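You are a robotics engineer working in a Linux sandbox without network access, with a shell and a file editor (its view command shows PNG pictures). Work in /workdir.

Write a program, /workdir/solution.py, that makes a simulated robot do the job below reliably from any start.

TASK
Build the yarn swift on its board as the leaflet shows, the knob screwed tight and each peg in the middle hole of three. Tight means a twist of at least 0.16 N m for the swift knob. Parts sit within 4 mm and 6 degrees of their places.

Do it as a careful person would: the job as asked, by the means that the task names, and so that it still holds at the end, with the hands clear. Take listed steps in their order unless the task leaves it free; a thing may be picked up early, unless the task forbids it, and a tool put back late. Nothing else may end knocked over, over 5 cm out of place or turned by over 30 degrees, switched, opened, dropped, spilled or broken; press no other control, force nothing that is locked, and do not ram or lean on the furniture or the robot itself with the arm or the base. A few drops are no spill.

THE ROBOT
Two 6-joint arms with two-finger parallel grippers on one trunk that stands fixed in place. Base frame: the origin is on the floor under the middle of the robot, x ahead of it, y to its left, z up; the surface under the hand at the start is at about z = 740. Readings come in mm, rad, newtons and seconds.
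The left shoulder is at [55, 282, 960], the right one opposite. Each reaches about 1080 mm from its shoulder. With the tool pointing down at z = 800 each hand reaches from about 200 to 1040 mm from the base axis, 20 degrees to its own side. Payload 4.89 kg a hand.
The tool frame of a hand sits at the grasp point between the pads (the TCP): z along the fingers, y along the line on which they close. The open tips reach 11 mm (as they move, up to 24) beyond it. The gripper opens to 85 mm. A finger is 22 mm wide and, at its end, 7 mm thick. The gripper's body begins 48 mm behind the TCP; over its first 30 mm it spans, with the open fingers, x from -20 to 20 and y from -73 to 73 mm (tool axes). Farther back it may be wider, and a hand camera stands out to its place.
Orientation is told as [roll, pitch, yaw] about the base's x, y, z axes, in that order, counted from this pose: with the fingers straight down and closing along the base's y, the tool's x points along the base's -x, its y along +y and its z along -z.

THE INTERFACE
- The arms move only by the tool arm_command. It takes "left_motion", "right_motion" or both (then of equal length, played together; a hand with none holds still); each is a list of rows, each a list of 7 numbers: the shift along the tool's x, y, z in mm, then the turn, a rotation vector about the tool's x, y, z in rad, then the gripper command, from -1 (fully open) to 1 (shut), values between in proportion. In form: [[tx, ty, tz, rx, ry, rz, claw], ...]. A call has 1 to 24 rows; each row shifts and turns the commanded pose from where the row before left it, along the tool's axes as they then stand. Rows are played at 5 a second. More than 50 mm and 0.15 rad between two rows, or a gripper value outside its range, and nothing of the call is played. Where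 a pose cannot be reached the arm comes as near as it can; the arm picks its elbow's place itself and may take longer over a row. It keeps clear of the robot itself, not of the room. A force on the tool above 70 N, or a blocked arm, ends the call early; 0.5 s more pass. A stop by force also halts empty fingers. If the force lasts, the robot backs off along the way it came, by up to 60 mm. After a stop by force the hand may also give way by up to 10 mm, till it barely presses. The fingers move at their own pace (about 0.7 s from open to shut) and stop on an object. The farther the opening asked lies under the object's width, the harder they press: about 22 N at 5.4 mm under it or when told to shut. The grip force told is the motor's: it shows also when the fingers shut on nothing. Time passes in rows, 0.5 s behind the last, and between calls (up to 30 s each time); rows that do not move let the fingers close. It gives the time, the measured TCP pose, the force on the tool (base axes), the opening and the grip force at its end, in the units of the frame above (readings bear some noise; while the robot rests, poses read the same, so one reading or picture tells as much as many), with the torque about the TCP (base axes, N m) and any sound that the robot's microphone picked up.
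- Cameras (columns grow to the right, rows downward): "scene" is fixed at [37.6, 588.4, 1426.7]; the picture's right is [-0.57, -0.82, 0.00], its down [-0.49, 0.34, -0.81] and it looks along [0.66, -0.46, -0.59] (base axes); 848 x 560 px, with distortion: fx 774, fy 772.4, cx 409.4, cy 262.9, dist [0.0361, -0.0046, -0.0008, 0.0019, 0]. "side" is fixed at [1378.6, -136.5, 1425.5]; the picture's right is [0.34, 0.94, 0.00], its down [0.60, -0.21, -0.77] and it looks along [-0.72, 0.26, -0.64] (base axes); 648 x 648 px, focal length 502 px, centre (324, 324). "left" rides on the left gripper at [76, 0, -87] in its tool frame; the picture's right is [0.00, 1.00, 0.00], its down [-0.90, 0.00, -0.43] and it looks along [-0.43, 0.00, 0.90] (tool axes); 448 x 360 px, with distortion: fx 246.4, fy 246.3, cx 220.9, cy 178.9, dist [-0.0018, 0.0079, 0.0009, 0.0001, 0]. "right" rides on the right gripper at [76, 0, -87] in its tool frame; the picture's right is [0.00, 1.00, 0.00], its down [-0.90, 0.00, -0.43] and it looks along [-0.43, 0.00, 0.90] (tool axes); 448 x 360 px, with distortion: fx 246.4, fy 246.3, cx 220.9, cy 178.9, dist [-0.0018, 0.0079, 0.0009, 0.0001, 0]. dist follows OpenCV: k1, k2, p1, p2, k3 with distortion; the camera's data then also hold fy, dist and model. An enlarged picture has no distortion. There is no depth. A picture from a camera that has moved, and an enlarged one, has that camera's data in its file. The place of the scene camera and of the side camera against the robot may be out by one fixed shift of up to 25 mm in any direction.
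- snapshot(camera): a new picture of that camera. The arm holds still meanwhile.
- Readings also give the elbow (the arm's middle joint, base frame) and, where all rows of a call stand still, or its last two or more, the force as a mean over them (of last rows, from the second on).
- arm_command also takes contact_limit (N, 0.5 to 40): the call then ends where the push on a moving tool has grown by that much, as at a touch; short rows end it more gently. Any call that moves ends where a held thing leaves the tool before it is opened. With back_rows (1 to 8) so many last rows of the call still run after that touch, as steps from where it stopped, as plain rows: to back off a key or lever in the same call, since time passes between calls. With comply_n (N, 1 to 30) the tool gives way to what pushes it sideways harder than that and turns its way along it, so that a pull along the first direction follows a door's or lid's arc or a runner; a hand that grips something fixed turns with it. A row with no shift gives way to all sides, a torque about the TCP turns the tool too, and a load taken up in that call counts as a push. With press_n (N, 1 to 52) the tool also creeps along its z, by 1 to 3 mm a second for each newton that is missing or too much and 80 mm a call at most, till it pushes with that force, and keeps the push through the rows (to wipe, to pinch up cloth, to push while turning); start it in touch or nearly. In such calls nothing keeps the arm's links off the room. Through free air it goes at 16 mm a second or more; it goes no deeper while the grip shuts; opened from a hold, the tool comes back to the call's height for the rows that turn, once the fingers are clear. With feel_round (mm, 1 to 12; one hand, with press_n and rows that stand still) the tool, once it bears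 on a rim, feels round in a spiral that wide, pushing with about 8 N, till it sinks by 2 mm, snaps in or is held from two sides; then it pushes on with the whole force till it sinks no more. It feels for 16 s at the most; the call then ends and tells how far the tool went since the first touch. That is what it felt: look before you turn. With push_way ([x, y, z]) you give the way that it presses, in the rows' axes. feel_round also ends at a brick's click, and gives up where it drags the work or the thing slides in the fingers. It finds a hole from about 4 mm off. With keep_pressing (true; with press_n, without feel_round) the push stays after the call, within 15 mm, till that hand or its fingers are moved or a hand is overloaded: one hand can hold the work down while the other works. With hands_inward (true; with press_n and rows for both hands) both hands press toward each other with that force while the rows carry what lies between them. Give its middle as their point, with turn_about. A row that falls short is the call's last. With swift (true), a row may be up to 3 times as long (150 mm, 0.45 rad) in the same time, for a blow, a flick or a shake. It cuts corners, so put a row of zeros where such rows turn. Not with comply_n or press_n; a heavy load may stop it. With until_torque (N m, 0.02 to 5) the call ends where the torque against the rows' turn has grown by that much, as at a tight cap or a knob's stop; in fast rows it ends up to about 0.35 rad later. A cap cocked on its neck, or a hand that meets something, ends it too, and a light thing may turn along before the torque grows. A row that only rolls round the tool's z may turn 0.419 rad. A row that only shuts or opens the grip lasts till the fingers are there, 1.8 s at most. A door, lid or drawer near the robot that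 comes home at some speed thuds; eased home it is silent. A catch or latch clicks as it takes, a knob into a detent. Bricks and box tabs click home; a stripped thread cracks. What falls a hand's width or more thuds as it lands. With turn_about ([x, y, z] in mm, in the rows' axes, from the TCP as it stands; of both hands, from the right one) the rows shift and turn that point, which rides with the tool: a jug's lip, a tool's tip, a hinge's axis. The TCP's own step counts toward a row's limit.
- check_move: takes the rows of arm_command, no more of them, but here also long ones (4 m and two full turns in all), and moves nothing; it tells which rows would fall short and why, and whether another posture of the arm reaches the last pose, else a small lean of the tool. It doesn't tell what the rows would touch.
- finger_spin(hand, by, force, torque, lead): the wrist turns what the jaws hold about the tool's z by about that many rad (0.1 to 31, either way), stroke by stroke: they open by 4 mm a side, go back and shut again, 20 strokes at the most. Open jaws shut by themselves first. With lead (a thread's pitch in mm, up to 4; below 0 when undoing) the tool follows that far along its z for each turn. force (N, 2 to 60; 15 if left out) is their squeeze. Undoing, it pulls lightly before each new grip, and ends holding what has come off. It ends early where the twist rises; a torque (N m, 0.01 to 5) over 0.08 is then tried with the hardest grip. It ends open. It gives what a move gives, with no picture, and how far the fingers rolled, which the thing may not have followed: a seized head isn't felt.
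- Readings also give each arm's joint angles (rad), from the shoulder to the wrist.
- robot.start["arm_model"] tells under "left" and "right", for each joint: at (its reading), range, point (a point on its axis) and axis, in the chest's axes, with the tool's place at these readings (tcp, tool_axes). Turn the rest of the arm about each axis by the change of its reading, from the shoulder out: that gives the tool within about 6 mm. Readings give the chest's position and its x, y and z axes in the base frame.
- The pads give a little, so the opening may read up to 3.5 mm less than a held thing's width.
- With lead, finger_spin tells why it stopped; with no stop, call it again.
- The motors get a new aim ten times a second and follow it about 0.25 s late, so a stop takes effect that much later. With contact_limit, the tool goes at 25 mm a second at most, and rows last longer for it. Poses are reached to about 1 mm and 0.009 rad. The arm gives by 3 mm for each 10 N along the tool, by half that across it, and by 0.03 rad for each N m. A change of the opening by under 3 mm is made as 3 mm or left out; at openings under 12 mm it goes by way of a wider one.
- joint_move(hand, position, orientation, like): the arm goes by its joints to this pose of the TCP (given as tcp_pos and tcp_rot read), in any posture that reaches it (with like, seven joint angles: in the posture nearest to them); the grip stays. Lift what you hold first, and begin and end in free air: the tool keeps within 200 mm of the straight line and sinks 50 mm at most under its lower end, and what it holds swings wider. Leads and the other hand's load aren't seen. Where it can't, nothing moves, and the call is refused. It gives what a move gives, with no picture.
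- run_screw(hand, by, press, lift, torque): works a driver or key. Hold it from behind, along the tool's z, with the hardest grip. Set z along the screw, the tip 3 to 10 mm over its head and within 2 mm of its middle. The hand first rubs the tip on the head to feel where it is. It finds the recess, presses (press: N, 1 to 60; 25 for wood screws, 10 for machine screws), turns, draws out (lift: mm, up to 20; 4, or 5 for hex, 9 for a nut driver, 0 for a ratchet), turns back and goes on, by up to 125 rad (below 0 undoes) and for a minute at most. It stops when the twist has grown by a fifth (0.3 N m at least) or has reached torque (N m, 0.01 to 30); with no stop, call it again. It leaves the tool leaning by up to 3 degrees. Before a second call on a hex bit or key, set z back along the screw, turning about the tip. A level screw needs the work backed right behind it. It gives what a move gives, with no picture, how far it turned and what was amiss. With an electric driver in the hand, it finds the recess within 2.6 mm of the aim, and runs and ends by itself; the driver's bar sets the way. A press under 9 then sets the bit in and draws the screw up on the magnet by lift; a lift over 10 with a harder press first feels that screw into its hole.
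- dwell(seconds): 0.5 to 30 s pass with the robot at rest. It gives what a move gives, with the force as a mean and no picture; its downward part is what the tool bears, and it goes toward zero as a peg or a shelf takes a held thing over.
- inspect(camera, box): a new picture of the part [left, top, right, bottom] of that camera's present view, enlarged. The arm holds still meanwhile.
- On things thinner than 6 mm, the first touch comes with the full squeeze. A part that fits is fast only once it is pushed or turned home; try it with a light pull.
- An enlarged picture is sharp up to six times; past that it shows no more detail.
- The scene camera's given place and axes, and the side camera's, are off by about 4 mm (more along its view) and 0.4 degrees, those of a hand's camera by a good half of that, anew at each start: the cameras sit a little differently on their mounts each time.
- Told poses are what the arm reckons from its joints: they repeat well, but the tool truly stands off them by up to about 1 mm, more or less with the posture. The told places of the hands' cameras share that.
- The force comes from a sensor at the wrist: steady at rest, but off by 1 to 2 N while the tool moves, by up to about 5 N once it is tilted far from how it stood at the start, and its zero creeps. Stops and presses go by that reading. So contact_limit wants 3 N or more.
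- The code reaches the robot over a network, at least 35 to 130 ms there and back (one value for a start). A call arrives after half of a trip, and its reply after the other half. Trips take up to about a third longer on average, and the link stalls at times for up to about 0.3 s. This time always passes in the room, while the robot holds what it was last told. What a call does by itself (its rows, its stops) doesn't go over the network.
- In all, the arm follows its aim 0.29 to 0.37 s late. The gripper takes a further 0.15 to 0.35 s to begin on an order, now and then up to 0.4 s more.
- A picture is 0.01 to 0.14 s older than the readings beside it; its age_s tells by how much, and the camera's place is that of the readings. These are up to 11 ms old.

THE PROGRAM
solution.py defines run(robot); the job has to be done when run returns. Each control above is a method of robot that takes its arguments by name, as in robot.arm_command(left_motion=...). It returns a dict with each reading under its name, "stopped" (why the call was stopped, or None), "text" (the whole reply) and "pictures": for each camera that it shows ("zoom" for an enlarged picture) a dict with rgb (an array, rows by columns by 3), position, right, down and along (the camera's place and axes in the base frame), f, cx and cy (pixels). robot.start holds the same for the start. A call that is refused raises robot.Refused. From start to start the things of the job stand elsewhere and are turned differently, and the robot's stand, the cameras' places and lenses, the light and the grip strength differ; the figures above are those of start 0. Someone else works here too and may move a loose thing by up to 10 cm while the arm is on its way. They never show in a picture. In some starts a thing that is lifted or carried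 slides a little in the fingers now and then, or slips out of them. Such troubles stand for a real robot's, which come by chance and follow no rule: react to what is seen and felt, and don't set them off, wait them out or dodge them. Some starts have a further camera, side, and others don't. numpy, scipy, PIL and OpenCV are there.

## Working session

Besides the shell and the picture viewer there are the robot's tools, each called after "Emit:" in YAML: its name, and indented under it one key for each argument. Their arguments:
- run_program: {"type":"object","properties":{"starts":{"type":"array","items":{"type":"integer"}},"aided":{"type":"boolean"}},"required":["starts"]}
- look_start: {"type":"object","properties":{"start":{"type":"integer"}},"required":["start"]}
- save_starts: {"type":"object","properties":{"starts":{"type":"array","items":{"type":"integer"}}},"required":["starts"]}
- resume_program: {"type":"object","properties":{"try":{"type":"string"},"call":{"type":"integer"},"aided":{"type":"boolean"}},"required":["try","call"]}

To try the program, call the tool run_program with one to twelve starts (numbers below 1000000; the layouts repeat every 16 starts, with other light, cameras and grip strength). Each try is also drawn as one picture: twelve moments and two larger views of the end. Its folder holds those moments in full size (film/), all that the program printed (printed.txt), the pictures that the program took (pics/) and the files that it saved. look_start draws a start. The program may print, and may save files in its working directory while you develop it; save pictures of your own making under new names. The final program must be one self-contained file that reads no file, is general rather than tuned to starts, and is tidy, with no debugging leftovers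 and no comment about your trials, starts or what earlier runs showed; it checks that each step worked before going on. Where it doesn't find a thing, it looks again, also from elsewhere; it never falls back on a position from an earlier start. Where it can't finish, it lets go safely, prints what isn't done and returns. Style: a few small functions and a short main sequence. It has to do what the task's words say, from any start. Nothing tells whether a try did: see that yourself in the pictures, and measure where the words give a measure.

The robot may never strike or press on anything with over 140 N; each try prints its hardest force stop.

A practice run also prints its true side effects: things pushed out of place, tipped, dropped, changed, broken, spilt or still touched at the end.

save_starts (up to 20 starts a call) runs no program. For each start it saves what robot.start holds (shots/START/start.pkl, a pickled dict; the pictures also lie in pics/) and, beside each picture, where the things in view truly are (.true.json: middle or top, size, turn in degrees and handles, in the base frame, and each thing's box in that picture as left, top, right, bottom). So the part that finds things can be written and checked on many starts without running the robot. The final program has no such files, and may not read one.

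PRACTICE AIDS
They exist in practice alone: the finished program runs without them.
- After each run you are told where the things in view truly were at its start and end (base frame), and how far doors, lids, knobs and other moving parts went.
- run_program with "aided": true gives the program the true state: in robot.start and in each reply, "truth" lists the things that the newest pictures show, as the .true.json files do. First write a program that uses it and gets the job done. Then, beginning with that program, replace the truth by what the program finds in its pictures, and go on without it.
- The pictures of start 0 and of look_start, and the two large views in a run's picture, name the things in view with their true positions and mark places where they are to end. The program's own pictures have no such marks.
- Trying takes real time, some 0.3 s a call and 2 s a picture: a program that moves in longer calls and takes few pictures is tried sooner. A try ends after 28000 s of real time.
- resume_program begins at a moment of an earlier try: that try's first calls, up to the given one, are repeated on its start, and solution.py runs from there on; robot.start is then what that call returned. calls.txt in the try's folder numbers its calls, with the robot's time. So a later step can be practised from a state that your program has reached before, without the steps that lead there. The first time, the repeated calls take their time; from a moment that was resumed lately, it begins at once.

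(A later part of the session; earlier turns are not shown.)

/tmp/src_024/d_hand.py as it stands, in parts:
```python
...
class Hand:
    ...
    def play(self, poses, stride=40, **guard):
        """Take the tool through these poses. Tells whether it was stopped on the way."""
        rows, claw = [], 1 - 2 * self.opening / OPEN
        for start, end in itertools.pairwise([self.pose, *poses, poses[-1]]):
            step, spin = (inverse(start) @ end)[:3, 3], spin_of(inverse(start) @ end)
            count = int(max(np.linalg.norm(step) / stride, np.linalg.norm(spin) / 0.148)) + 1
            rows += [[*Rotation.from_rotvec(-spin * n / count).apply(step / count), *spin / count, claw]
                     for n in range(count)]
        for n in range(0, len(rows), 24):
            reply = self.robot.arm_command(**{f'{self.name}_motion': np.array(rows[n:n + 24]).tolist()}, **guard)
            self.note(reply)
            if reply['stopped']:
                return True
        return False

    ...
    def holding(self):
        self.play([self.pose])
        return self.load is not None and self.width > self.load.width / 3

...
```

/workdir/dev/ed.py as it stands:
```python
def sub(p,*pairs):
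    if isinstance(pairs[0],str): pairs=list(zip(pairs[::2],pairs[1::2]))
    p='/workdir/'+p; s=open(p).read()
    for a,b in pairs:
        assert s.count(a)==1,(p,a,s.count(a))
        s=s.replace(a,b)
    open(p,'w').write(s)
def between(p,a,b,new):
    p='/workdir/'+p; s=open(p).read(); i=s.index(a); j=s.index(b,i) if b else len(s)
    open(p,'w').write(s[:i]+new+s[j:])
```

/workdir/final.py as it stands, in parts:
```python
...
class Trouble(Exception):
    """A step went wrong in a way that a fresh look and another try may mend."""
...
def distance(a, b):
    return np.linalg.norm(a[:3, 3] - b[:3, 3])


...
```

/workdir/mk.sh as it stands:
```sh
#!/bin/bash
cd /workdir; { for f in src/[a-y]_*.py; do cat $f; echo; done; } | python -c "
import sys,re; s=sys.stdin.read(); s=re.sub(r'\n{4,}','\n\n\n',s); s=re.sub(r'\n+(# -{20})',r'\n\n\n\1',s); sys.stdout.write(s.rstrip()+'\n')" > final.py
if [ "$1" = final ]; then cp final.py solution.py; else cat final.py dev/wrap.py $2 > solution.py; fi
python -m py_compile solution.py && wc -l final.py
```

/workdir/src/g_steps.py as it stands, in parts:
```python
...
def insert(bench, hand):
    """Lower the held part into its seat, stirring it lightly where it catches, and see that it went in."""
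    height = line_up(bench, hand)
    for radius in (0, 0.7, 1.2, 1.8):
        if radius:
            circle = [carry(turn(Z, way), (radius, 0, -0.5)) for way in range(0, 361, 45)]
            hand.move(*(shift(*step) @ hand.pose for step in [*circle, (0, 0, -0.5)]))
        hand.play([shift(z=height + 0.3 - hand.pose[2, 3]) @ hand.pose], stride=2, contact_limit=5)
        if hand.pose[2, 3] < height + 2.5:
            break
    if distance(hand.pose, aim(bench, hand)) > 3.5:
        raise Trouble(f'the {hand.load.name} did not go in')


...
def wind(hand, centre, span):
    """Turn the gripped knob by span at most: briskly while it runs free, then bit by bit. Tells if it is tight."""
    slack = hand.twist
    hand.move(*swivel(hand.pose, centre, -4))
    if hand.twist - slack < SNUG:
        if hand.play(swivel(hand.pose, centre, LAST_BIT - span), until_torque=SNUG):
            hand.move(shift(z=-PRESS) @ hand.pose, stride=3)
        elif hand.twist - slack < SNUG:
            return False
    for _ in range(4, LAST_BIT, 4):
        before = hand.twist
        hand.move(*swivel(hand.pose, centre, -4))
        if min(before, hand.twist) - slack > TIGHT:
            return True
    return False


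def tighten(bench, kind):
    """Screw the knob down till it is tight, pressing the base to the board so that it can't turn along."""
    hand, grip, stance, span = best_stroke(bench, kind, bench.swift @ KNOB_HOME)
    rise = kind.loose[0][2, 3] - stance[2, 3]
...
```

Emit:
run_program:
  starts: [3025,465,481,497,400,406]
  aided: true

```text
start 3025: the program ran to its end; ended at 273 s after 164 calls; force stops 0; side effects: none; picture: runs/036_start3025/film.png
truly, at the start (base frame, mm): bearing washer middle [856.0, 93.0, 757.0], turned -56.0 degrees; pale swift arm middle [685.0, -40.0, 761.0], turned -90.0 degrees; dark swift arm middle [585.0, -60.0, 760.0], turned 95.0 degrees; swift peg middle [735.0, 230.0, 797.0], turned -90.0 degrees; swift peg middle [805.0, 230.0, 797.0], turned -90.0 degrees; swift peg middle [735.0, -310.0, 797.0], turned -90.0 degrees; swift peg middle [805.0, -310.0, 797.0], turned -90.0 degrees; swift knob middle [894.0, -345.0, 768.0], turned -118.0 degrees; swift board middle [755.0, -40.0, 755.0], turned -90.0 degrees; swift base middle [805.0, -40.0, 783.0], turned -90.0 degrees
truly, at the end (base frame, mm): bearing washer middle [805.0, -40.0, 779.0], turned -86.0 degrees; pale swift arm middle [805.0, -40.0, 793.0], turned -90.0 degrees; dark swift arm middle [805.0, -40.0, 793.0], turned 0.0 degrees; swift peg middle [735.0, 230.0, 797.0], turned -90.0 degrees; swift peg middle [805.0, 230.0, 797.0], turned -90.0 degrees; swift peg middle [735.0, -310.0, 797.0], turned -90.0 degrees; swift peg middle [805.0, -310.0, 797.0], turned -90.0 degrees; swift knob middle [894.0, -345.0, 768.0], turned -118.0 degrees; swift base middle [805.0, -40.0, 783.0], turned -92.0 degrees; swift board middle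 [755.0, -40.0, 755.0], turned -90.0 degrees
Mishap: the washer did not go in.
clock 273 real 375 pics 94

start 465: the program ran to its end; ended at 158 s after 81 calls; force stops 0; side effects: none; picture: runs/036_start465/film.png
truly, at the start (base frame, mm): bearing washer middle [856.0, 93.0, 757.0], turned -56.0 degrees; pale swift arm middle [685.0, -40.0, 761.0], turned -90.0 degrees; dark swift arm middle [585.0, -60.0, 760.0], turned 95.0 degrees; swift peg middle [735.0, 230.0, 797.0], turned -90.0 degrees; swift peg middle [805.0, 230.0, 797.0], turned -90.0 degrees; swift peg middle [735.0, -310.0, 797.0], turned -90.0 degrees; swift peg middle [805.0, -310.0, 797.0], turned -90.0 degrees; swift knob middle [894.0, -345.0, 768.0], turned -118.0 degrees
truly, at the end (base frame, mm): bearing washer middle [805.0, -40.0, 779.0], turned -112.0 degrees; pale swift arm middle [805.0, -41.0, 793.0], turned -90.0 degrees; dark swift arm middle [805.0, -41.0, 793.0], turned 0.0 degrees; swift peg middle [735.0, 230.0, 797.0], turned -90.0 degrees; swift peg middle [805.0, 230.0, 797.0], turned -90.0 degrees; swift peg middle [735.0, -310.0, 797.0], turned -90.0 degrees; swift peg middle [805.0, -310.0, 797.0], turned -90.0 degrees; swift knob middle [894.0, -345.0, 768.0], turned -118.0 degrees; swift base middle [805.0, -40.0, 783.0], turned -90.0 degrees; swift board middle [755.0, -40.0, 755.0], turned -90.0 degrees
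clock 158 real 201 pics 34

start 481: the program ran to its end; ended at 236 s after 130 calls; force stops 0; side effects: none; picture: runs/036_start481/film.png
truly, at the start (base frame, mm): bearing washer middle [856.0, 93.0, 757.0], turned -56.0 degrees; pale swift arm middle [685.0, -40.0, 761.0], turned -90.0 degrees; dark swift arm middle [585.0, -60.0, 760.0], turned 95.0 degrees; swift peg middle [735.0, 230.0, 797.0], turned -90.0 degrees; swift peg middle [805.0, 230.0, 797.0], turned -90.0 degrees; swift peg middle [735.0, -310.0, 797.0], turned -90.0 degrees; swift peg middle [805.0, -310.0, 797.0], turned -90.0 degrees; swift knob middle [894.0, -345.0, 768.0], turned -118.0 degrees; swift board middle [755.0, -40.0, 755.0], turned -90.0 degrees; swift base middle [805.0, -40.0, 783.0], turned -90.0 degrees
truly, at the end (base frame, mm): bearing washer middle [804.0, -40.0, 779.0], turned -102.0 degrees; pale swift arm middle [805.0, -40.0, 793.0], turned -90.0 degrees; dark swift arm middle [804.0, -41.0, 793.0], turned 0.0 degrees; swift peg middle [735.0, 230.0, 797.0], turned -90.0 degrees; swift peg middle [805.0, 230.0, 797.0], turned -90.0 degrees; swift peg middle [735.0, -310.0, 797.0], turned -90.0 degrees; swift peg middle [805.0, -310.0, 797.0], turned -90.0 degrees; swift knob middle [894.0, -345.0, 768.0], turned -118.0 degrees; swift base middle [805.0, -40.0, 783.0], turned -90.0 degrees; swift board middle [755.0, -40.0, 755.0], turned -90.0 degrees
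Mishap: the dark arm is not held squarely.
clock 236 real 296 pics 62

start 497: the program ran to its end; ended at 216 s after 124 calls; force stops 0; side effects: none; picture: runs/036_start497/film.png
truly, at the start (base frame, mm): bearing washer middle [856.0, 93.0, 757.0], turned -56.0 degrees; pale swift arm middle [685.0, -40.0, 761.0], turned -90.0 degrees; dark swift arm middle [585.0, -60.0, 760.0], turned 95.0 degrees; swift peg middle [735.0, 230.0, 797.0], turned -90.0 degrees; swift peg middle [805.0, 230.0, 797.0], turned -90.0 degrees; swift peg middle [735.0, -310.0, 797.0], turned -90.0 degrees; swift peg middle [805.0, -310.0, 797.0], turned -90.0 degrees; swift knob middle [894.0, -345.0, 768.0], turned -118.0 degrees
truly, at the end (base frame, mm): bearing washer middle [805.0, -40.0, 779.0], turned -75.0 degrees; pale swift arm middle [805.0, -40.0, 793.0], turned -89.0 degrees; dark swift arm middle [805.0, -40.0, 793.0], turned -179.0 degrees; swift peg middle [735.0, 230.0, 797.0], turned -90.0 degrees; swift peg middle [805.0, 230.0, 797.0], turned -90.0 degrees; swift peg middle [735.0, -310.0, 797.0], turned -90.0 degrees; swift peg middle [805.0, -310.0, 797.0], turned -90.0 degrees; swift knob middle [894.0, -345.0, 768.0], turned -118.0 degrees; swift base middle [805.0, -40.0, 783.0], turned -90.0 degrees; swift board middle [755.0, -40.0, 755.0], turned -90.0 degrees
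Mishap: the dark arm is not held squarely.
clock 216 real 272 pics 53

start 400: the program ran to its end; ended at 218 s after 120 calls; force stops 0; side effects: none; picture: runs/036_start400/film.png
truly, at the start (base frame, mm): bearing washer middle [720.0, 219.0, 757.0], turned -146.0 degrees; pale swift arm middle [635.0, 10.0, 761.0], turned -90.0 degrees; dark swift arm middle [549.0, 54.0, 761.0], turned -94.0 degrees; swift peg middle [685.0, 280.0, 797.0], turned -90.0 degrees; swift peg middle [755.0, 280.0, 797.0], turned -90.0 degrees; swift peg middle [685.0, -260.0, 797.0], turned -90.0 degrees; swift peg middle [755.0, -260.0, 797.0], turned -90.0 degrees; swift knob middle [944.0, -202.0, 755.0], turned 121.0 degrees; swift board middle [705.0, 10.0, 755.0], turned -90.0 degrees; swift base middle [755.0, 10.0, 783.0], turned -90.0 degrees
truly, at the end (base frame, mm): bearing washer middle [756.0, 9.0, 779.0], turned 130.0 degrees; pale swift arm middle [755.0, 9.0, 793.0], turned -90.0 degrees; dark swift arm middle [755.0, 9.0, 793.0], turned -180.0 degrees; swift peg middle [685.0, 280.0, 797.0], turned -90.0 degrees; swift peg middle [755.0, 280.0, 797.0], turned -90.0 degrees; swift peg middle [685.0, -260.0, 797.0], turned -90.0 degrees; swift peg middle [755.0, -260.0, 797.0], turned -90.0 degrees; swift knob middle [944.0, -202.0, 755.0], turned 121.0 degrees; swift base middle [756.0, 9.0, 783.0], turned -90.0 degrees; swift board middle [705.0, 10.0, 755.0], turned -90.0 degrees
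Mishap: the left hand was stopped on its way.
clock 218 real 284 pics 54

start 406: the program ran to its end; ended at 157 s after 87 calls; force stops 0; side effects: none; picture: runs/036_start406/film.png
truly, at the start (base frame, mm): bearing washer middle [864.0, 110.0, 757.0], turned 103.0 degrees; pale swift arm middle [735.0, -90.0, 761.0], turned -90.0 degrees; dark swift arm middle [646.0, -115.0, 761.0], turned 95.0 degrees; swift peg middle [785.0, 180.0, 797.0], turned -90.0 degrees; swift peg middle [855.0, 180.0, 797.0], turned -90.0 degrees; swift peg middle [785.0, -360.0, 797.0], turned -90.0 degrees; swift peg middle [855.0, -360.0, 797.0], turned -90.0 degrees; swift knob middle [948.0, -308.0, 768.0], turned 29.0 degrees; orange t-shirt middle [781.0, 528.0, 772.0], its own corners (two of the hem, then the upper outer ends) [[785.0, 449.0, 741.0], [777.0, 521.0, 741.0], [879.0, 577.0, 741.0], [704.0, 473.0, 741.0]], the middle of its top edge [803.0, 612.0, 745.0], 20% lying open; swift board middle [805.0, -90.0, 755.0], turned -90.0 degrees
truly, at the end (base frame, mm): bearing washer middle [854.0, -91.0, 779.0], turned 35.0 degrees; pale swift arm middle [854.0, -92.0, 793.0], turned -89.0 degrees; dark swift arm middle [854.0, -92.0, 793.0], turned 1.0 degrees; swift peg middle [785.0, 180.0, 797.0], turned -90.0 degrees; swift peg middle [855.0, 180.0, 797.0], turned -90.0 degrees; swift peg middle [785.0, -360.0, 797.0], turned -90.0 degrees; swift peg middle [855.0, -360.0, 797.0], turned -90.0 degrees; swift knob middle [948.0, -308.0, 768.0], turned 29.0 degrees; swift base middle [854.0, -92.0, 783.0], turned -90.0 degrees; swift board middle [805.0, -90.0, 755.0], turned -90.0 degrees
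clock 157 real 206 pics 34
```

```bash
cd /workdir; ./summ.py 036 4; sed -n '/> take washer/,/> survey/p' runs/036_start3025/log.txt | cut -c1-175 | head -64; for r in 481 497; do sed -n '/> choose dark/,/squarely/p' runs/036_start$r/log.txt | cut -c1-150 | head -11; done; grep -B8 -m1 "stopped on" runs/036_start400/log.txt | cut -c1-250
```

```text
036_start400 L0 t=217.9 Fmax 2 | l-0 l-0 l-0 r-0 | tw (0) | min base 0.67 wash 0.78 pale 0.96 dark 0.96
   117.2 stop in line_up left z828.2 F0.9
   140.8 stop in put left z873.6 F0.6
   140.8 ! put the left hand was stopped on its way
036_start406 L6 t=157.1 Fmax 3 | l-10 r-0 r-0 | tw (0) | min base 0.72 wash 0.65 pale 0.92 dark 0.93
   112.1 stop in line_up right z830.0 F2.1
   144.2 stop in line_up right z828.4 F0.9
   149.4 stop in line_up right z818.0 F1.1
036_start465 L1 t=157.9 Fmax 3 | l-0 r-0 r-0 | tw (0) | min base 0.70 wash 0.94 pale 0.94 dark 0.93
   149.1 stop in line_up right z830.1 F0.7
036_start481 L1 t=236.0 Fmax 2 | l-0 r-0 r-0 r-0 | tw (0) | min base 0.70 wash 0.69 pale 0.90 dark 0.92
   137.3 ! take the dark arm is not held squarely
   146.2 stop in set_down right z781.5 F0.6
036_start497 L1 t=215.7 Fmax 3 | l-0 r-0 r-0 l-0 | tw (0) | min base 0.70 wash 0.83 pale 0.93 dark 0.97
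   133.4 ! take the dark arm is not held squarely
   208.0 stop in line_up left z819.2 F0.7
036_start3025 L1 t=272.6 Fmax 4 | l-0 r-0 r-0 | tw (0) | min base 0.64 wash 0.72 pale 0.85 dark 0.94
   83.9 stop in line_up left z819.3 F3.3
   88.2 stop in line_up left z819.3 F2.0
   92.4 stop in line_up left z819.3 F1.7
   96.7 stop in line_up left z819.0 F1.6
   ... 2 more
  51.2 > take washer
  60.1    cmd l 2  [582.2, -18.8, 1013.1] w 53.2 f [0.0, 0.2, 0.7] mz 0.02 q4 1.47 q7 0.62  
  64.1    cmd l 16  [857.0, 94.4, 821.7] w 53.2 f [0.0, -0.2, 0.3] mz 0.0 q4 0.74 q7 0.39  
  64.1   fit#23 washer 1.00 [856.5  92.8 757.8] tilt 1.3 hd 9.4 moved [ 0.1 -0.6 -0.3] err [ 0.5 -0.2  0.8] true tilt 0 yaw -56.0
  65.3    cmd l 2  [857.5, 93.2, 807.7] w 53.2 f [0.0, 0.6, 0.4] mz 0.02 q4 0.75 q7 0.39  
  67.7    cmd l 8 {'contact_limit': 6} [857.4, 93.3, 777.1] w 53.2 f [-0.1, 0.3, 1.1] mz 0.02 q4 0.76 q7 0.40  
  69.8    cmd l 2  [857.4, 93.3, 777.3] w 40.4 f [-0.1, 0.1, 1.2] mz 0.02 q4 0.76 q7 0.40  
  71.7    cmd l 6  [857.0, 93.3, 832.5] w 40.4 f [-0.1, 0.3, -0.2] mz -0.01 q4 0.72 q7 0.40  
  71.7 > put left
  76.5    cmd l 20  [805.2, -40.6, 854.8] w 40.4 f [-0.1, -0.1, -0.1] mz 0.01 q4 0.62 q7 -0.02  
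  76.5 > insert left
  76.5 > line_up left
  76.5   fit#24 washer 0.96 [805.  -40.  834.7] tilt 0.5 hd -24.0 moved [ 0.1 -0.1 -0.7] err [ 1.  -0.   0.7] true tilt 1 yaw -90.0
  76.5   fit#24 base 0.99 [805.2 -40.  753.2] tilt 0.1 hd -0.2 moved [0.3 0.  0.2] err [0.2 0.  1.7] true tilt 0 yaw -90.0 pale [(-90.0, 0)]
  78.0    cmd l 3  [805.2, -40.5, 844.2] w 40.4 f [0.2, 0.2, 0.6] mz 0.01 q4 0.64 q7 -0.02  
  78.0   fit#25 washer 0.98 [805.1 -39.9 824. ] tilt 1.2 hd -24.0 moved [ 0.   0.  -0.1] err [1.1 0.1 0. ] true tilt 1 yaw -90.0
  78.0   fit#25 base 1.00 [805.2 -39.9 753.2] tilt 0.2 hd 0.1 moved [0.  0.1 0.2] err [0.2 0.1 1.7] true tilt 0 yaw -90.0 pale [(-90.0, 0)]
  79.3    cmd l 2  [806.4, -40.0, 844.4] w 40.4 f [0.0, -0.5, 0.2] mz 0.0 q4 0.60 q7 -0.02  
  79.3   fit#26 washer 0.99 [805.8 -39.7 824.1] tilt 0.4 hd -24.0 moved [ 0. -0. -0.] err [0.8 0.3 0.1] true tilt 0 yaw -90.0
  79.3   fit#26 base 1.00 [805.1 -40.2 753.2] tilt 0.2 hd 0.0 moved [-0.1 -0.3  0.2] err [ 0.1 -0.2  1.7] true tilt 0 yaw -90.0 pale [(-90.0, 0)]
  80.6    cmd l 2  [805.6, -40.4, 844.4] w 40.4 f [-0.1, 0.0, 0.5] mz 0.0 q4 0.60 q7 -0.02  
  80.6   fit#27 washer 0.97 [804.9 -40.1 824.3] tilt 0.5 hd -24.0 moved [ 0. -0. -0.] err [ 0.9 -0.1  0.3] true tilt 0 yaw -90.0
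  80.6   fit#27 base 1.00 [805.1 -40.1 753.2] tilt 0.1 hd 0.0 moved [-0.1  0.1  0.2] err [ 0.1 -0.1  1.7] true tilt 0 yaw -90.0 pale [(-90.0, 0)]
  83.9    cmd l 23 {'contact_limit': 5} [805.5, -40.4, 819.3] w 10.0 f [-0.2, 0.2, 3.3] mz 0.02 q4 0.63 q7 -0.02 STOP stopped in row 14 (left hand): the held thing left the to
  86.8    cmd l 11  [805.5, -40.1, 819.3] w 10.0 f [-1.3, 2.0, 3.8] mz 0.06 q4 0.63 q7 -0.02  
  88.2    cmd l 11 {'contact_limit': 5} [805.5, -40.1, 819.3] w 10.0 f [0.8, -0.2, 1.8] mz 0.07 q4 0.63 q7 -0.02 STOP stopped in row 4 (left hand): the force on the tool chang
  91.1    cmd l 11  [805.8, -40.7, 819.3] w 10.0 f [0.3, -0.5, 3.2] mz 0.06 q4 0.62 q7 -0.02  
  92.4    cmd l 11 {'contact_limit': 5} [805.8, -40.7, 819.3] w 10.0 f [0.4, -0.1, 1.7] mz 0.05 q4 0.63 q7 -0.02 STOP stopped in row 4 (left hand): the force on the tool chang
  95.3    cmd l 11  [806.4, -41.1, 819.0] w 10.0 f [0.6, -1.8, 2.2] mz 0.03 q4 0.63 q7 -0.02  
  96.7    cmd l 11 {'contact_limit': 5} [806.4, -41.0, 819.0] w 10.0 f [-0.6, -0.3, 1.4] mz 0.05 q4 0.63 q7 -0.02 STOP stopped in row 4 (left hand): the force on the tool chan
  96.7   fit#28 washer 0.72 [805.2 -40.6 788.7] tilt 5.4 hd -24.0 moved [-0.5  0.1 -9.9] err [0.2 0.4 9.7] true tilt 0 yaw -86.0
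  96.7   fit#28 base 1.00 [805.6 -40.7 753.1] tilt 0.3 hd 0.0 moved [ 0.5 -0.6  0. ] err [0.6 0.3 1.6] true tilt 0 yaw -92.0 pale [(-90.0, 0)]
  96.7 ! insert the washer did not go in
  98.4    cmd l 2  [805.7, -40.1, 819.0] w 10.0 f [-0.6, -1.4, 0.0] mz 0.0 q4 0.63 q7 -0.02  
  98.4 ! put the washer did not go in
  98.4 ! install the washer did not go in
  98.4 > free_hands
  99.5    cmd l 2  [805.6, -40.1, 818.9] w 10.0 f [-0.7, -0.7, -0.3] mz 0.04 q4 0.63 q7 -0.02  
  99.5 > release left
 101.0    cmd l 2  [805.6, -40.1, 818.9] w 26.0 f [-0.4, 0.0, -0.1] mz 0.01 q4 0.63 q7 -0.02  
 102.3    cmd l 3  [806.0, -40.4, 863.9] w 26.0 f [-0.6, 0.2, 0.2] mz -0.01 q4 0.57 q7 -0.02  
 103.5    cmd r 2  [450.7, -420.3, 1099.5] w 85.2 f [0.2, 0.5, 0.1] mz 0.0 q4 1.93 q7 -0.35  
 103.5 > survey
 123.9 > choose dark arm
 123.9   plan right cost 5.9 inlean -0 grip [-45.    0.   17.7] from [585.1 -60.1 759.2] tilt 1.6 hd 94.9 to [804.3 -40.3 793.5] tilt 0.3 hd 0.1
 123.9 > take dark arm
 127.1    cmd r 2  [804.3, -8.4, 857.1] w 41.0 f [0.1, -0.6, -0.4] mz -0.05 q4 0.80 q7 -1.23  
 130.2    cmd r 12  [589.2, -103.8, 823.5] w 41.0 f [1.0, 0.3, 0.8] mz -0.01 q4 1.78 q7 -1.33  
 130.2   fit#36 dark 0.97 [585.1 -60.3 758.9] tilt 18.5 hd 94.9 moved [-0.1 -0.3 -0.3] err [ 0.1 -0.3 -1.1] true tilt 20 yaw 95.0
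 131.8    cmd r 2  [588.9, -102.9, 808.7] w 41.0 f [-0.2, 0.8, 0.6] mz -0.01 q4 1.78 q7 -1.32  
 134.0    cmd r 8 {'contact_limit': 6} [589.0, -105.2, 777.5] w 41.0 f [1.0, -0.1, 0.2] mz -0.01 q4 1.80 q7 -1.33  
 135.8    cmd r 2  [589.0, -105.2, 777.6] w 32.4 f [0.0, -0.1, 0.6] mz -0.02 q4 1.80 q7 -1.33  
 137.3    cmd r 4  [589.4, -105.0, 813.8] w 32.4 f [0.6, 0.3, -1.6] mz -0.01 q4 1.78 q7 -1.33  
 137.3 ! take the dark arm is not held squarely
 120.4 > choose dark arm
 120.4   plan right cost 5.9 inlean -0 grip [-45.    0.   17.7] from [586.5 -61.  758.8] tilt 1.6 hd 95.0 to [805.1 -40.6 792.8] tilt 0.3 hd 0.3
 120.4 > take dark arm
 123.3    cmd r 2  [804.7, -9.1, 856.9] w 41.2 f [-0.7, -0.2, -0.3] mz 0.0 q4 0.80 q7 -1.23  
 126.5    cmd r 12  [591.2, -104.8, 824.0] w 41.2 f [-0.5, 0.1, 1.1] mz 0.02 q4 1.77 q7 -1.33  
 126.5   fit#33 dark 0.97 [585.6 -60.5 759.1] tilt 18.9 hd 95.0 moved [-1.   0.4  0.3] err [ 0.6 -0.5 -0.9] true tilt 20 yaw 95.0
 128.0    cmd r 2  [589.0, -104.2, 808.0] w 41.2 f [0.0, -0.3, 0.2] mz 0.02 q4 1.79 q7 -1.33  
 130.1    cmd r 7 {'contact_limit': 6} [589.5, -104.9, 778.0] w 41.2 f [-0.6, 0.5, 0.6] mz 0.03 q4 1.80 q7 -1.33  
 131.7    cmd r 2  [589.5, -105.0, 778.1] w 32.4 f [-0.7, 0.4, 0.4] mz 0.03 q4 1.80 q7 -1.33  
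 133.4    cmd r 5  [589.8, -104.9, 813.5] w 32.4 f [-0.5, -0.2, -2.0] mz 0.0 q4 1.78 q7 -1.33  
 133.4 ! take the dark arm is not held squarely
 132.2    cmd l 12  [553.2, 98.3, 823.0] w 41.2 f [0.1, 0.0, 0.6] mz -0.02 q4 1.87 q7 -1.29  
 132.2   fit#34 dark 1.00 [549.2  52.4 760.9] tilt 0.6 hd -93.8 moved [-1.2 -1.5  0.4] err [ 0.2 -1.6 -0.1] true tilt 0 yaw -94.0
 133.6    cmd l 2  [552.1, 98.2, 808.1] w 41.2 f [0.1, -0.1, 0.5] mz -0.01 q4 1.89 q7 -1.29  
 135.7    cmd l 7 {'contact_limit': 6} [552.0, 97.9, 778.4] w 41.2 f [-0.6, 0.0, 0.7] mz -0.01 q4 1.90 q7 -1.29  
 137.5    cmd l 2  [552.1, 98.1, 778.3] w 28.1 f [-0.4, 0.7, 0.6] mz 0.0 q4 1.90 q7 -1.30  
 139.0    cmd l 4  [552.2, 98.0, 813.6] w 28.1 f [-0.6, 0.4, -1.0] mz -0.01 q4 1.89 q7 -1.30  
 139.0 > put left
 140.8    cmd l 23  [557.8, 93.9, 873.6] w 0.0 f [0.0, 0.3, 0.5] mz 0.0 q4 1.82 q7 -1.23 STOP stopped in row 6 (left hand): the held thing left the tool; the commanded pose is now the  
 140.8 ! put the left hand was stopped on its way
```

```bash
cd /workdir; grep -h -o "STOP .*" runs/036*/log.txt | cut -c1-110 | sed 's/row [0-9]*/row N/' | sort | uniq -c; python - <<'E'
import sys; sys.path.insert(0,'dev')
from ed import *
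sub('src/d_hand.py','''"""Take the tool through these poses. Tells whether it was stopped on the way."""''','''"""Take the tool through these poses. Tells why, if it was stopped on the way."""''')
sub('src/d_hand.py',"""                return True
        return False

    def move(self, *poses, stride=40):
        if self.play(poses, stride) or distance(self.pose, poses[-1]) > 12:
            raise Trouble(f'the {self.name} hand was stopped on its way')
""","""                return reply['stopped'].split(';')[0]
        return None

    def move(self, *poses, stride=40):
        stopped = self.play(poses, stride)
        if stopped or distance(self.pose, poses[-1]) > 12:
            raise Trouble(stopped or f'the {self.name} hand fell short of its goal')
""")
sub('src/g_steps.py',"""        if hand.pose[2, 3] < height + 2.5:
""","""        if hand.pose[2, 3] < height + 2.5 or not hand.holding():
""")
E
./mk.sh x
```

```text
      2 STOP stopped in row N (left hand): the force on the tool changed by as much as was asked; the  
      3 STOP stopped in row N (left hand): the force on the tool changed by as much as was asked; the c 
      1 STOP stopped in row N (left hand): the held thing left the tool; the commanded pose is now the 
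      1 STOP stopped in row N (left hand): the held thing left the tool; the commanded pose is now the  
      1 STOP stopped in row N (right hand): the force on the tool changed by as much as was asked; the 
      4 STOP stopped in row N (right hand): the force on the tool changed by as much as was asked; the  
1329 final.py
```

Emit:
run_program:
  starts: [512,513,514,515,516,517,518,519,520,521,522,523]
  aided: true

```text
start 512: the program ran to its end; ended at 715 s after 387 calls; force stops 0; side effects: none; picture: runs/037_start512/film.png
truly, at the start (base frame, mm): bearing washer middle [720.0, 219.0, 757.0], turned -146.0 degrees; pale swift arm middle [635.0, 10.0, 761.0], turned -90.0 degrees; dark swift arm middle [549.0, 54.0, 761.0], turned -94.0 degrees; swift peg middle [685.0, 280.0, 797.0], turned -90.0 degrees; swift peg middle [755.0, 280.0, 797.0], turned -90.0 degrees; swift peg middle [685.0, -260.0, 797.0], turned -90.0 degrees; swift peg middle [755.0, -260.0, 797.0], turned -90.0 degrees; swift knob middle [944.0, -202.0, 755.0], turned 121.0 degrees; swift base middle [755.0, 10.0, 783.0], turned -90.0 degrees; swift board middle [705.0, 10.0, 755.0], turned -90.0 degrees; orange t-shirt middle [681.0, 628.0, 772.0], its own corners (two of the hem, then the upper outer ends) [[686.0, 549.0, 741.0], [677.0, 621.0, 741.0], [779.0, 677.0, 741.0], [604.0, 573.0, 741.0]], the middle of its top edge [703.0, 712.0, 745.0], 20% lying open
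truly, at the end (base frame, mm): bearing washer middle [756.0, 9.0, 779.0], turned 129.0 degrees; pale swift arm middle [756.0, 9.0, 793.0], turned -90.0 degrees; dark swift arm middle [756.0, 9.0, 793.0], turned 0.0 degrees; swift peg middle [906.0, 9.0, 829.0], turned -104.0 degrees; swift peg middle [756.0, 159.0, 829.0], turned -100.0 degrees; swift peg middle [606.0, 9.0, 829.0], turned -60.0 degrees; swift peg middle [756.0, -141.0, 829.0], turned -80.0 degrees; swift knob middle [756.0, 9.0, 819.0], turned -179.0 degrees
The yarn swift is built.
clock 715 real 984 pics 92

start 513: the program ran to its end; ended at 561 s after 279 calls; force stops 0; side effects: none; picture: runs/037_start513/film.png
truly, at the start (base frame, mm): bearing washer middle [856.0, 93.0, 757.0], turned -56.0 degrees; pale swift arm middle [685.0, -40.0, 761.0], turned -90.0 degrees; dark swift arm middle [585.0, -60.0, 760.0], turned 95.0 degrees; swift peg middle [735.0, 230.0, 797.0], turned -90.0 degrees; swift peg middle [805.0, 230.0, 797.0], turned -90.0 degrees; swift peg middle [735.0, -310.0, 797.0], turned -90.0 degrees; swift peg middle [805.0, -310.0, 797.0], turned -90.0 degrees; swift knob middle [894.0, -345.0, 768.0], turned -118.0 degrees; orange t-shirt middle [731.0, 578.0, 772.0], its own corners (two of the hem, then the upper outer ends) [[736.0, 499.0, 741.0], [727.0, 571.0, 741.0], [829.0, 627.0, 741.0], [654.0, 523.0, 741.0]], the middle of its top edge [753.0, 662.0, 745.0], 20% lying open; swift base middle [805.0, -40.0, 783.0], turned -90.0 degrees; swift board middle [755.0, -40.0, 755.0], turned -90.0 degrees; leaflet middle [1078.0, 344.0, 873.0], turned -95.0 degrees; yellow tea towel middle [963.0, -542.0, 748.0], its own corners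 [[811.0, -497.0, 741.0], [813.0, -628.0, 741.0], [858.0, -587.0, 745.0], [1024.0, -434.0, 741.0]], 35% lying open
truly, at the end (base frame, mm): bearing washer middle [806.0, -39.0, 779.0], turned -114.0 degrees; pale swift arm middle [807.0, -39.0, 793.0], turned -90.0 degrees; dark swift arm middle [806.0, -39.0, 793.0], turned 0.0 degrees; swift peg middle [806.0, 111.0, 829.0], turned -116.0 degrees; swift peg middle [656.0, -40.0, 829.0], turned -123.0 degrees; swift peg middle [956.0, -39.0, 829.0], turned -74.0 degrees; swift peg middle [807.0, -190.0, 829.0], turned -86.0 degrees; swift knob middle [806.0, -39.0, 819.0], turned -94.0 degrees
The yarn swift is built.
clock 561 real 808 pics 72

start 514: the program ran to its end; ended at 752 s after 386 calls; force stops 0; side effects: none; picture: runs/037_start514/film.png
truly, at the start (base frame, mm): bearing washer middle [921.0, 215.0, 757.0], turned 41.0 degrees; pale swift arm middle [785.0, 60.0, 761.0], turned -90.0 degrees; dark swift arm middle [725.0, 60.0, 761.0], turned -90.0 degrees; swift peg middle [835.0, 330.0, 797.0], turned -90.0 degrees; swift peg middle [905.0, 330.0, 797.0], turned -90.0 degrees; swift peg middle [835.0, -210.0, 797.0], turned -90.0 degrees; swift peg middle [905.0, -210.0, 797.0], turned -90.0 degrees; swift knob middle [1086.0, -133.0, 756.0], turned 102.0 degrees; orange t-shirt middle [831.0, 678.0, 772.0], its own corners (two of the hem, then the upper outer ends) [[836.0, 599.0, 741.0], [827.0, 671.0, 741.0], [929.0, 727.0, 741.0], [754.0, 623.0, 741.0]], the middle of its top edge [853.0, 762.0, 745.0], 20% lying open
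truly, at the end (base frame, mm): bearing washer middle [907.0, 59.0, 779.0], turned 32.0 degrees; pale swift arm middle [906.0, 59.0, 793.0], turned -91.0 degrees; dark swift arm middle [906.0, 59.0, 793.0], turned 0.0 degrees; swift peg middle [1057.0, 59.0, 829.0], turned -98.0 degrees; swift peg middle [909.0, 209.0, 829.0], turned -101.0 degrees; swift peg middle [904.0, -91.0, 829.0], turned -84.0 degrees; swift peg middle [756.0, 60.0, 829.0], turned -71.0 degrees; swift knob middle [906.0, 59.0, 819.0], turned -44.0 degrees
Mishap: the board is not seen.
The yarn swift is built.
clock 752 real 999 pics 90

start 515: the program ran to its end; ended at 544 s after 291 calls; force stops 0; side effects: none; picture: runs/037_start515/film.png
truly, at the start (base frame, mm): bearing washer middle [735.0, 324.0, 757.0], turned -76.0 degrees; pale swift arm middle [635.0, 110.0, 761.0], turned -90.0 degrees; dark swift arm middle [575.0, 110.0, 761.0], turned -90.0 degrees; swift peg middle [685.0, 380.0, 797.0], turned -90.0 degrees; swift peg middle [755.0, 380.0, 797.0], turned -90.0 degrees; swift peg middle [685.0, -160.0, 797.0], turned -90.0 degrees; swift peg middle [755.0, -160.0, 797.0], turned -90.0 degrees; swift knob middle [830.0, -69.0, 768.0], turned 38.0 degrees; swift board middle [705.0, 110.0, 755.0], turned -90.0 degrees; swift base middle [755.0, 110.0, 783.0], turned -90.0 degrees; orange t-shirt middle [681.0, 728.0, 772.0], its own corners (two of the hem, then the upper outer ends) [[686.0, 649.0, 741.0], [677.0, 721.0, 741.0], [779.0, 777.0, 741.0], [604.0, 673.0, 741.0]], the middle of its top edge [703.0, 812.0, 745.0], 20% lying open
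truly, at the end (base frame, mm): bearing washer middle [757.0, 111.0, 779.0], turned -28.0 degrees; pale swift arm middle [757.0, 110.0, 793.0], turned -90.0 degrees; dark swift arm middle [757.0, 110.0, 793.0], turned 1.0 degrees; swift peg middle [907.0, 112.0, 829.0], turned -107.0 degrees; swift peg middle [757.0, 261.0, 829.0], turned -98.0 degrees; swift peg middle [756.0, -39.0, 829.0], turned -82.0 degrees; swift peg middle [607.0, 109.0, 829.0], turned -62.0 degrees; swift knob middle [757.0, 111.0, 819.0], turned 47.0 degrees
The yarn swift is built.
clock 544 real 753 pics 74

start 516: the program ran to its end; ended at 551 s after 277 calls; force stops 0; side effects: none; picture: runs/037_start516/film.png
truly, at the start (base frame, mm): bearing washer middle [909.0, 325.0, 757.0], turned -80.0 degrees; pale swift arm middle [735.0, 110.0, 761.0], turned -90.0 degrees; dark swift arm middle [675.0, 110.0, 761.0], turned -90.0 degrees; swift peg middle [785.0, 380.0, 797.0], turned -90.0 degrees; swift peg middle [855.0, 380.0, 797.0], turned -90.0 degrees; swift peg middle [785.0, -160.0, 797.0], turned -90.0 degrees; swift peg middle [855.0, -160.0, 797.0], turned -90.0 degrees; swift knob middle [920.0, -40.0, 768.0], turned -90.0 degrees; swift board middle [805.0, 110.0, 755.0], turned -90.0 degrees; swift base middle [855.0, 110.0, 783.0], turned -90.0 degrees
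truly, at the end (base frame, mm): bearing washer middle [855.0, 109.0, 779.0], turned -103.0 degrees; pale swift arm middle [855.0, 109.0, 793.0], turned -91.0 degrees; dark swift arm middle [855.0, 109.0, 793.0], turned -1.0 degrees; swift peg middle [1004.0, 107.0, 829.0], turned -110.0 degrees; swift peg middle [856.0, 260.0, 829.0], turned -109.0 degrees; swift peg middle [853.0, -41.0, 829.0], turned -83.0 degrees; swift peg middle [704.0, 112.0, 829.0], turned -72.0 degrees; swift knob middle [855.0, 109.0, 819.0], turned -70.0 degrees
The yarn swift is built.
clock 551 real 734 pics 72

start 517: the program ran to its end; ended at 567 s after 286 calls; force stops 0; side effects: none; picture: runs/037_start517/film.png
truly, at the start (base frame, mm): bearing washer middle [796.0, 209.0, 757.0], turned 100.0 degrees; pale swift arm middle [735.0, 10.0, 761.0], turned -90.0 degrees; dark swift arm middle [675.0, 10.0, 761.0], turned -90.0 degrees; swift peg middle [785.0, 280.0, 797.0], turned -90.0 degrees; swift peg middle [855.0, 280.0, 797.0], turned -90.0 degrees; swift peg middle [785.0, -260.0, 797.0], turned -90.0 degrees; swift peg middle [855.0, -260.0, 797.0], turned -90.0 degrees; swift knob middle [957.0, -269.0, 768.0], turned 87.0 degrees; swift board middle [805.0, 10.0, 755.0], turned -90.0 degrees; swift base middle [855.0, 10.0, 783.0], turned -90.0 degrees
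truly, at the end (base frame, mm): bearing washer middle [856.0, 9.0, 779.0], turned 35.0 degrees; pale swift arm middle [856.0, 9.0, 793.0], turned -90.0 degrees; dark swift arm middle [856.0, 9.0, 793.0], turned 0.0 degrees; swift peg middle [1006.0, 10.0, 829.0], turned -102.0 degrees; swift peg middle [855.0, 159.0, 829.0], turned -120.0 degrees; swift peg middle [857.0, -142.0, 829.0], turned -81.0 degrees; swift peg middle [706.0, 8.0, 829.0], turned -69.0 degrees; swift knob middle [856.0, 9.0, 819.0], turned 122.0 degrees
The yarn swift is built.
clock 567 real 786 pics 74

start 518: the program ran to its end; ended at 652 s after 328 calls; force stops 0; side effects: none; picture: runs/037_start518/film.png
truly, at the start (base frame, mm): bearing washer middle [864.0, 110.0, 757.0], turned 103.0 degrees; pale swift arm middle [735.0, -90.0, 761.0], turned -90.0 degrees; dark swift arm middle [646.0, -115.0, 761.0], turned 95.0 degrees; swift peg middle [785.0, 180.0, 797.0], turned -90.0 degrees; swift peg middle [855.0, 180.0, 797.0], turned -90.0 degrees; swift peg middle [785.0, -360.0, 797.0], turned -90.0 degrees; swift peg middle [855.0, -360.0, 797.0], turned -90.0 degrees; swift knob middle [948.0, -308.0, 768.0], turned 29.0 degrees; swift board middle [805.0, -90.0, 755.0], turned -90.0 degrees; swift base middle [855.0, -90.0, 783.0], turned -90.0 degrees
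truly, at the end (base frame, mm): bearing washer middle [856.0, -89.0, 779.0], turned 44.0 degrees; pale swift arm middle [856.0, -90.0, 793.0], turned -91.0 degrees; dark swift arm middle [855.0, -90.0, 793.0], turned 0.0 degrees; swift peg middle [858.0, 60.0, 829.0], turned -98.0 degrees; swift peg middle [705.0, -90.0, 829.0], turned -113.0 degrees; swift peg middle [1005.0, -90.0, 829.0], turned -86.0 degrees; swift peg middle [853.0, -240.0, 829.0], turned -76.0 degrees; swift knob middle [856.0, -90.0, 819.0], turned 53.0 degrees
Mishap: stopped in row 5 (right hand): the held thing left the tool.
The yarn swift is built.
clock 652 real 902 pics 87

start 519: the program ran to its end; ended at 587 s after 289 calls; force stops 0; side effects: none; picture: runs/037_start519/film.png
truly, at the start (base frame, mm): bearing washer middle [870.0, 151.0, 757.0], turned -169.0 degrees; pale swift arm middle [735.0, -40.0, 761.0], turned -90.0 degrees; dark swift arm middle [675.0, -40.0, 761.0], turned -90.0 degrees; swift peg middle [785.0, 230.0, 797.0], turned -90.0 degrees; swift peg middle [855.0, 230.0, 797.0], turned -90.0 degrees; swift peg middle [785.0, -310.0, 797.0], turned -90.0 degrees; swift peg middle [855.0, -310.0, 797.0], turned -90.0 degrees; swift knob middle [947.0, -254.0, 768.0], turned -154.0 degrees; swift board middle [805.0, -40.0, 755.0], turned -90.0 degrees; swift base middle [855.0, -40.0, 783.0], turned -90.0 degrees; yellow tea towel middle [1013.0, -542.0, 748.0], its own corners [[861.0, -497.0, 741.0], [863.0, -628.0, 741.0], [908.0, -587.0, 745.0], [1074.0, -434.0, 741.0]], 35% lying open
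truly, at the end (base frame, mm): bearing washer middle [855.0, -40.0, 779.0], turned -171.0 degrees; pale swift arm middle [856.0, -41.0, 793.0], turned -91.0 degrees; dark swift arm middle [856.0, -41.0, 793.0], turned -180.0 degrees; swift peg middle [858.0, 110.0, 829.0], turned -99.0 degrees; swift peg middle [705.0, -41.0, 829.0], turned -126.0 degrees; swift peg middle [1005.0, -40.0, 829.0], turned -77.0 degrees; swift peg middle [853.0, -191.0, 829.0], turned -80.0 degrees; swift knob middle [856.0, -40.0, 819.0], turned -127.0 degrees
The yarn swift is built.
clock 587 real 793 pics 71

start 520: the program ran to its end; ended at 597 s after 301 calls; force stops 0; side effects: none; picture: runs/037_start520/film.png
truly, at the start (base frame, mm): bearing washer middle [797.0, 279.0, 757.0], turned -121.0 degrees; pale swift arm middle [735.0, 110.0, 761.0], turned -90.0 degrees; dark swift arm middle [675.0, 110.0, 761.0], turned -90.0 degrees; swift peg middle [785.0, 380.0, 797.0], turned -90.0 degrees; swift peg middle [855.0, 380.0, 797.0], turned -90.0 degrees; swift peg middle [785.0, -160.0, 797.0], turned -90.0 degrees; swift peg middle [855.0, -160.0, 797.0], turned -90.0 degrees; swift knob middle [995.0, -65.0, 756.0], turned 117.0 degrees; swift board middle [805.0, 110.0, 755.0], turned -90.0 degrees; swift base middle [855.0, 110.0, 783.0], turned -90.0 degrees; orange t-shirt middle [781.0, 728.0, 772.0], its own corners (two of the hem, then the upper outer ends) [[786.0, 649.0, 741.0], [777.0, 721.0, 741.0], [879.0, 777.0, 741.0], [704.0, 673.0, 741.0]], the middle of its top edge [803.0, 812.0, 745.0], 20% lying open
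truly, at the end (base frame, mm): bearing washer middle [854.0, 108.0, 779.0], turned -172.0 degrees; pale swift arm middle [854.0, 107.0, 793.0], turned -89.0 degrees; dark swift arm middle [854.0, 107.0, 793.0], turned 0.0 degrees; swift peg middle [1004.0, 108.0, 829.0], turned -106.0 degrees; swift peg middle [852.0, 257.0, 829.0], turned -99.0 degrees; swift peg middle [856.0, -43.0, 829.0], turned -82.0 degrees; swift peg middle [704.0, 107.0, 829.0], turned -69.0 degrees; swift knob middle [854.0, 108.0, 819.0], turned 124.0 degrees
The yarn swift is built.
clock 597 real 779 pics 72

start 521: the program ran to its end; ended at 621 s after 307 calls; force stops 0; side effects: none; picture: runs/037_start521/film.png
truly, at the start (base frame, mm): bearing washer middle [757.0, 262.0, 757.0], turned 140.0 degrees; pale swift arm middle [685.0, 110.0, 761.0], turned -90.0 degrees; dark swift arm middle [625.0, 110.0, 761.0], turned -90.0 degrees; swift peg middle [735.0, 380.0, 797.0], turned -90.0 degrees; swift peg middle [805.0, 380.0, 797.0], turned -90.0 degrees; swift peg middle [735.0, -160.0, 797.0], turned -90.0 degrees; swift peg middle [805.0, -160.0, 797.0], turned -90.0 degrees; swift knob middle [890.0, -74.0, 768.0], turned 61.0 degrees; swift board middle [755.0, 110.0, 755.0], turned -90.0 degrees; swift base middle [805.0, 110.0, 783.0], turned -90.0 degrees
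truly, at the end (base frame, mm): bearing washer middle [807.0, 111.0, 779.0], turned -11.0 degrees; pale swift arm middle [807.0, 111.0, 793.0], turned -90.0 degrees; dark swift arm middle [807.0, 111.0, 793.0], turned -1.0 degrees; swift peg middle [957.0, 110.0, 829.0], turned -107.0 degrees; swift peg middle [808.0, 261.0, 829.0], turned -101.0 degrees; swift peg middle [657.0, 113.0, 829.0], turned -113.0 degrees; swift peg middle [806.0, -39.0, 829.0], turned -82.0 degrees; swift knob middle [807.0, 111.0, 819.0], turned 79.0 degrees
Mishap: stopped in row 23 (left hand): the held thing left the tool.
The yarn swift is built.
clock 621 real 844 pics 87

start 522: the program ran to its end; ended at 540 s after 275 calls; force stops 0; side effects: none; picture: runs/037_start522/film.png
truly, at the start (base frame, mm): bearing washer middle [761.0, 53.0, 757.0], turned 121.0 degrees; pale swift arm middle [685.0, -90.0, 761.0], turned -90.0 degrees; dark swift arm middle [625.0, -90.0, 761.0], turned -90.0 degrees; swift peg middle [735.0, 180.0, 797.0], turned -90.0 degrees; swift peg middle [805.0, 180.0, 797.0], turned -90.0 degrees; swift peg middle [735.0, -360.0, 797.0], turned -90.0 degrees; swift peg middle [805.0, -360.0, 797.0], turned -90.0 degrees; swift knob middle [873.0, -311.0, 768.0], turned -168.0 degrees; swift board middle [755.0, -90.0, 755.0], turned -90.0 degrees; swift base middle [805.0, -90.0, 783.0], turned -90.0 degrees; orange t-shirt middle [731.0, 528.0, 772.0], its own corners (two of the hem, then the upper outer ends) [[735.0, 449.0, 741.0], [727.0, 521.0, 741.0], [829.0, 577.0, 741.0], [654.0, 473.0, 741.0]], the middle of its top edge [753.0, 612.0, 745.0], 20% lying open
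truly, at the end (base frame, mm): bearing washer middle [805.0, -90.0, 779.0], turned 104.0 degrees; pale swift arm middle [805.0, -90.0, 793.0], turned -90.0 degrees; dark swift arm middle [805.0, -90.0, 793.0], turned 180.0 degrees; swift peg middle [806.0, 60.0, 829.0], turned -92.0 degrees; swift peg middle [654.0, -89.0, 829.0], turned -119.0 degrees; swift peg middle [955.0, -91.0, 829.0], turned -72.0 degrees; swift peg middle [804.0, -240.0, 829.0], turned -83.0 degrees; swift knob middle [805.0, -90.0, 819.0], turned -148.0 degrees; orange t-shirt middle [731.0, 528.0, 772.0], its own corners (two of the hem, then the upper outer ends) [[735.0, 449.0, 741.0], [727.0, 521.0, 741.0], [829.0, 577.0, 741.0], [654.0, 473.0, 741.0]], the middle of its top edge [753.0, 612.0, 745.0], 20% lying open
The yarn swift is built.
clock 540 real 733 pics 69

start 523: the program ran to its end; ended at 693 s after 352 calls; force stops 0; side effects: none; picture: runs/037_start523/film.png
truly, at the start (base frame, mm): bearing washer middle [703.0, 240.0, 757.0], turned 111.0 degrees; pale swift arm middle [635.0, 110.0, 761.0], turned -90.0 degrees; dark swift arm middle [575.0, 110.0, 761.0], turned -90.0 degrees; swift peg middle [685.0, 380.0, 797.0], turned -90.0 degrees; swift peg middle [755.0, 380.0, 797.0], turned -90.0 degrees; swift peg middle [685.0, -160.0, 797.0], turned -90.0 degrees; swift peg middle [755.0, -160.0, 797.0], turned -90.0 degrees; swift knob middle [960.0, -25.0, 756.0], turned -159.0 degrees; swift board middle [705.0, 110.0, 755.0], turned -90.0 degrees; swift base middle [755.0, 110.0, 783.0], turned -90.0 degrees
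truly, at the end (base frame, mm): bearing washer middle [755.0, 109.0, 779.0], turned 47.0 degrees; pale swift arm middle [756.0, 109.0, 793.0], turned -90.0 degrees; dark swift arm middle [756.0, 109.0, 793.0], turned 179.0 degrees; swift peg middle [906.0, 107.0, 829.0], turned -109.0 degrees; swift peg middle [757.0, 259.0, 829.0], turned -97.0 degrees; swift peg middle [754.0, -41.0, 829.0], turned -90.0 degrees; swift peg middle [606.0, 110.0, 829.0], turned -74.0 degrees; swift knob middle [756.0, 109.0, 819.0], turned 105.0 degrees
Mishap: stopped in row 5 (left hand): the held thing left the tool.
The yarn swift is built.
clock 693 real 934 pics 109
```

```bash
cd /workdir; ./summ.py 037 40 | grep -v "stop in line_up" | cut -c1-190; ls runs | tail -3; git status 2>/dev/null | head -2
```

```text
037_start512 L0 t=715.0 Fmax 3 | l-0 l-0 l-0 r-90 r-45 [left lean 0 138] l-15 l-0 r-0 r-0 | tw 0.04 0.26(20) | min base 0.73 wash 0.92 pale 0.90 dark 0.95 knob 0.77 peg 0.91
037_start513 L1 t=561.2 Fmax 4 | l-0 r-0 r-0 r-0 [right lean 0 330] r-25 l-0 r-0 l-0 | tw 0.04 0.26(8) | min base 0.67 wash 0.70 pale 0.90 dark 0.96 knob 0.79 peg 0.85
037_start514 L2 t=752.1 Fmax 4 | l-5 l-5 l-0 r-135 r-45 [left lean 15 156] l-45 l-0 r-5 r-0 | tw 0.00 0.49(17) | min base 0.56 wash 0.54 pale 0.93 dark 0.92 knob 0.80 peg 0.87
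   8.3 ! find_board the board is not seen
   230.9 stop in set_down right z788.9 F1.6
037_start515 L3 t=543.9 Fmax 2 | l-0 l-0 l-0 l-5 [left lean 0 330] l-5 l-0 r-0 r-0 | tw 0.04 0.30(8) | min base 0.76 wash 0.87 pale 0.86 dark 0.91 knob 0.82 peg 0.87
037_start516 L4 t=551.0 Fmax 2 | l-0 l-0 l-0 r-15 [left lean 0 330] l-25 l-0 r-0 r-0 | tw 0.05 0.30(8) | min base 0.71 wash 0.70 pale 0.89 dark 0.93 knob 0.88 peg 0.87
037_start517 L5 t=567.4 Fmax 3 | l-0 l-0 l-0 r-5 [left lean 0 330] l-35 l-0 r-0 r-0 | tw 0.01 0.24(8) | min base 0.70 wash 0.77 pale 0.86 dark 0.64 knob 0.76 peg 0.87
037_start518 L6 t=652.0 Fmax 4 | l-15 r-0 r-0 r-0 r-0 [right lean 0 330] r-35 l-0 r-0 l-0 | tw 0.06 0.28(8) | min base 0.68 wash 0.83 pale 0.87 dark 0.92 knob 0.79 peg 0.80
   104.1 stop in put right z863.6 F1.6
   104.1 ! put stopped in row 5 (right hand): the held thing left the tool
037_start519 L7 t=587.2 Fmax 3 | l-5 r-0 r-0 r-5 [right lean 0 330] r-35 l-0 r-0 l-0 | tw 0.05 0.29(8) | min base 0.69 wash 0.71 pale 0.83 dark 0.93 knob 0.83 peg 0.84
037_start520 L8 t=597.2 Fmax 2 | l-0 l-0 l-0 r-25 [left lean 0 330] l-25 l-0 r-5 r-0 | tw 0.04 0.27(8) | min base 0.74 wash 0.81 pale 0.83 dark 0.80 knob 0.88 peg 0.87
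037_start521 L9 t=621.3 Fmax 2 | l-0 l-0 l-0 l-0 r-5 [left lean 0 330] l-15 l-0 r-0 r-5 | tw 0.02 0.31(8) | min base 0.75 wash 0.84 pale 0.84 dark 0.64 knob 0.81 peg 0.83
   74.0 stop in put left z859.7 F0.5
   74.0 ! put stopped in row 23 (left hand): the held thing left the tool
037_start522 L10 t=540.1 Fmax 2 | r-0 r-0 r-0 r-0 [right lean 0 330] r-15 l-0 r-0 l-0 | tw 0.04 0.26(8) | min base 0.72 wash 0.87 pale 0.93 dark 0.97 knob 0.76 peg 0.88
037_start523 L11 t=692.8 Fmax 2 | l-0 l-0 l-0 l-0 l150 l-45 [left lean 0 330] l-5 l-0 r-0 r-0 | tw 0.03 0.24(8) | min base 0.77 wash 0.88 pale 0.87 dark 0.73 knob 0.82 peg 0.85
   123.1 stop in take dark arm z815.1 F0.3
   123.1 ! take stopped in row 5 (left hand): the held thing left the tool
037_start521
037_start522
037_start523
```

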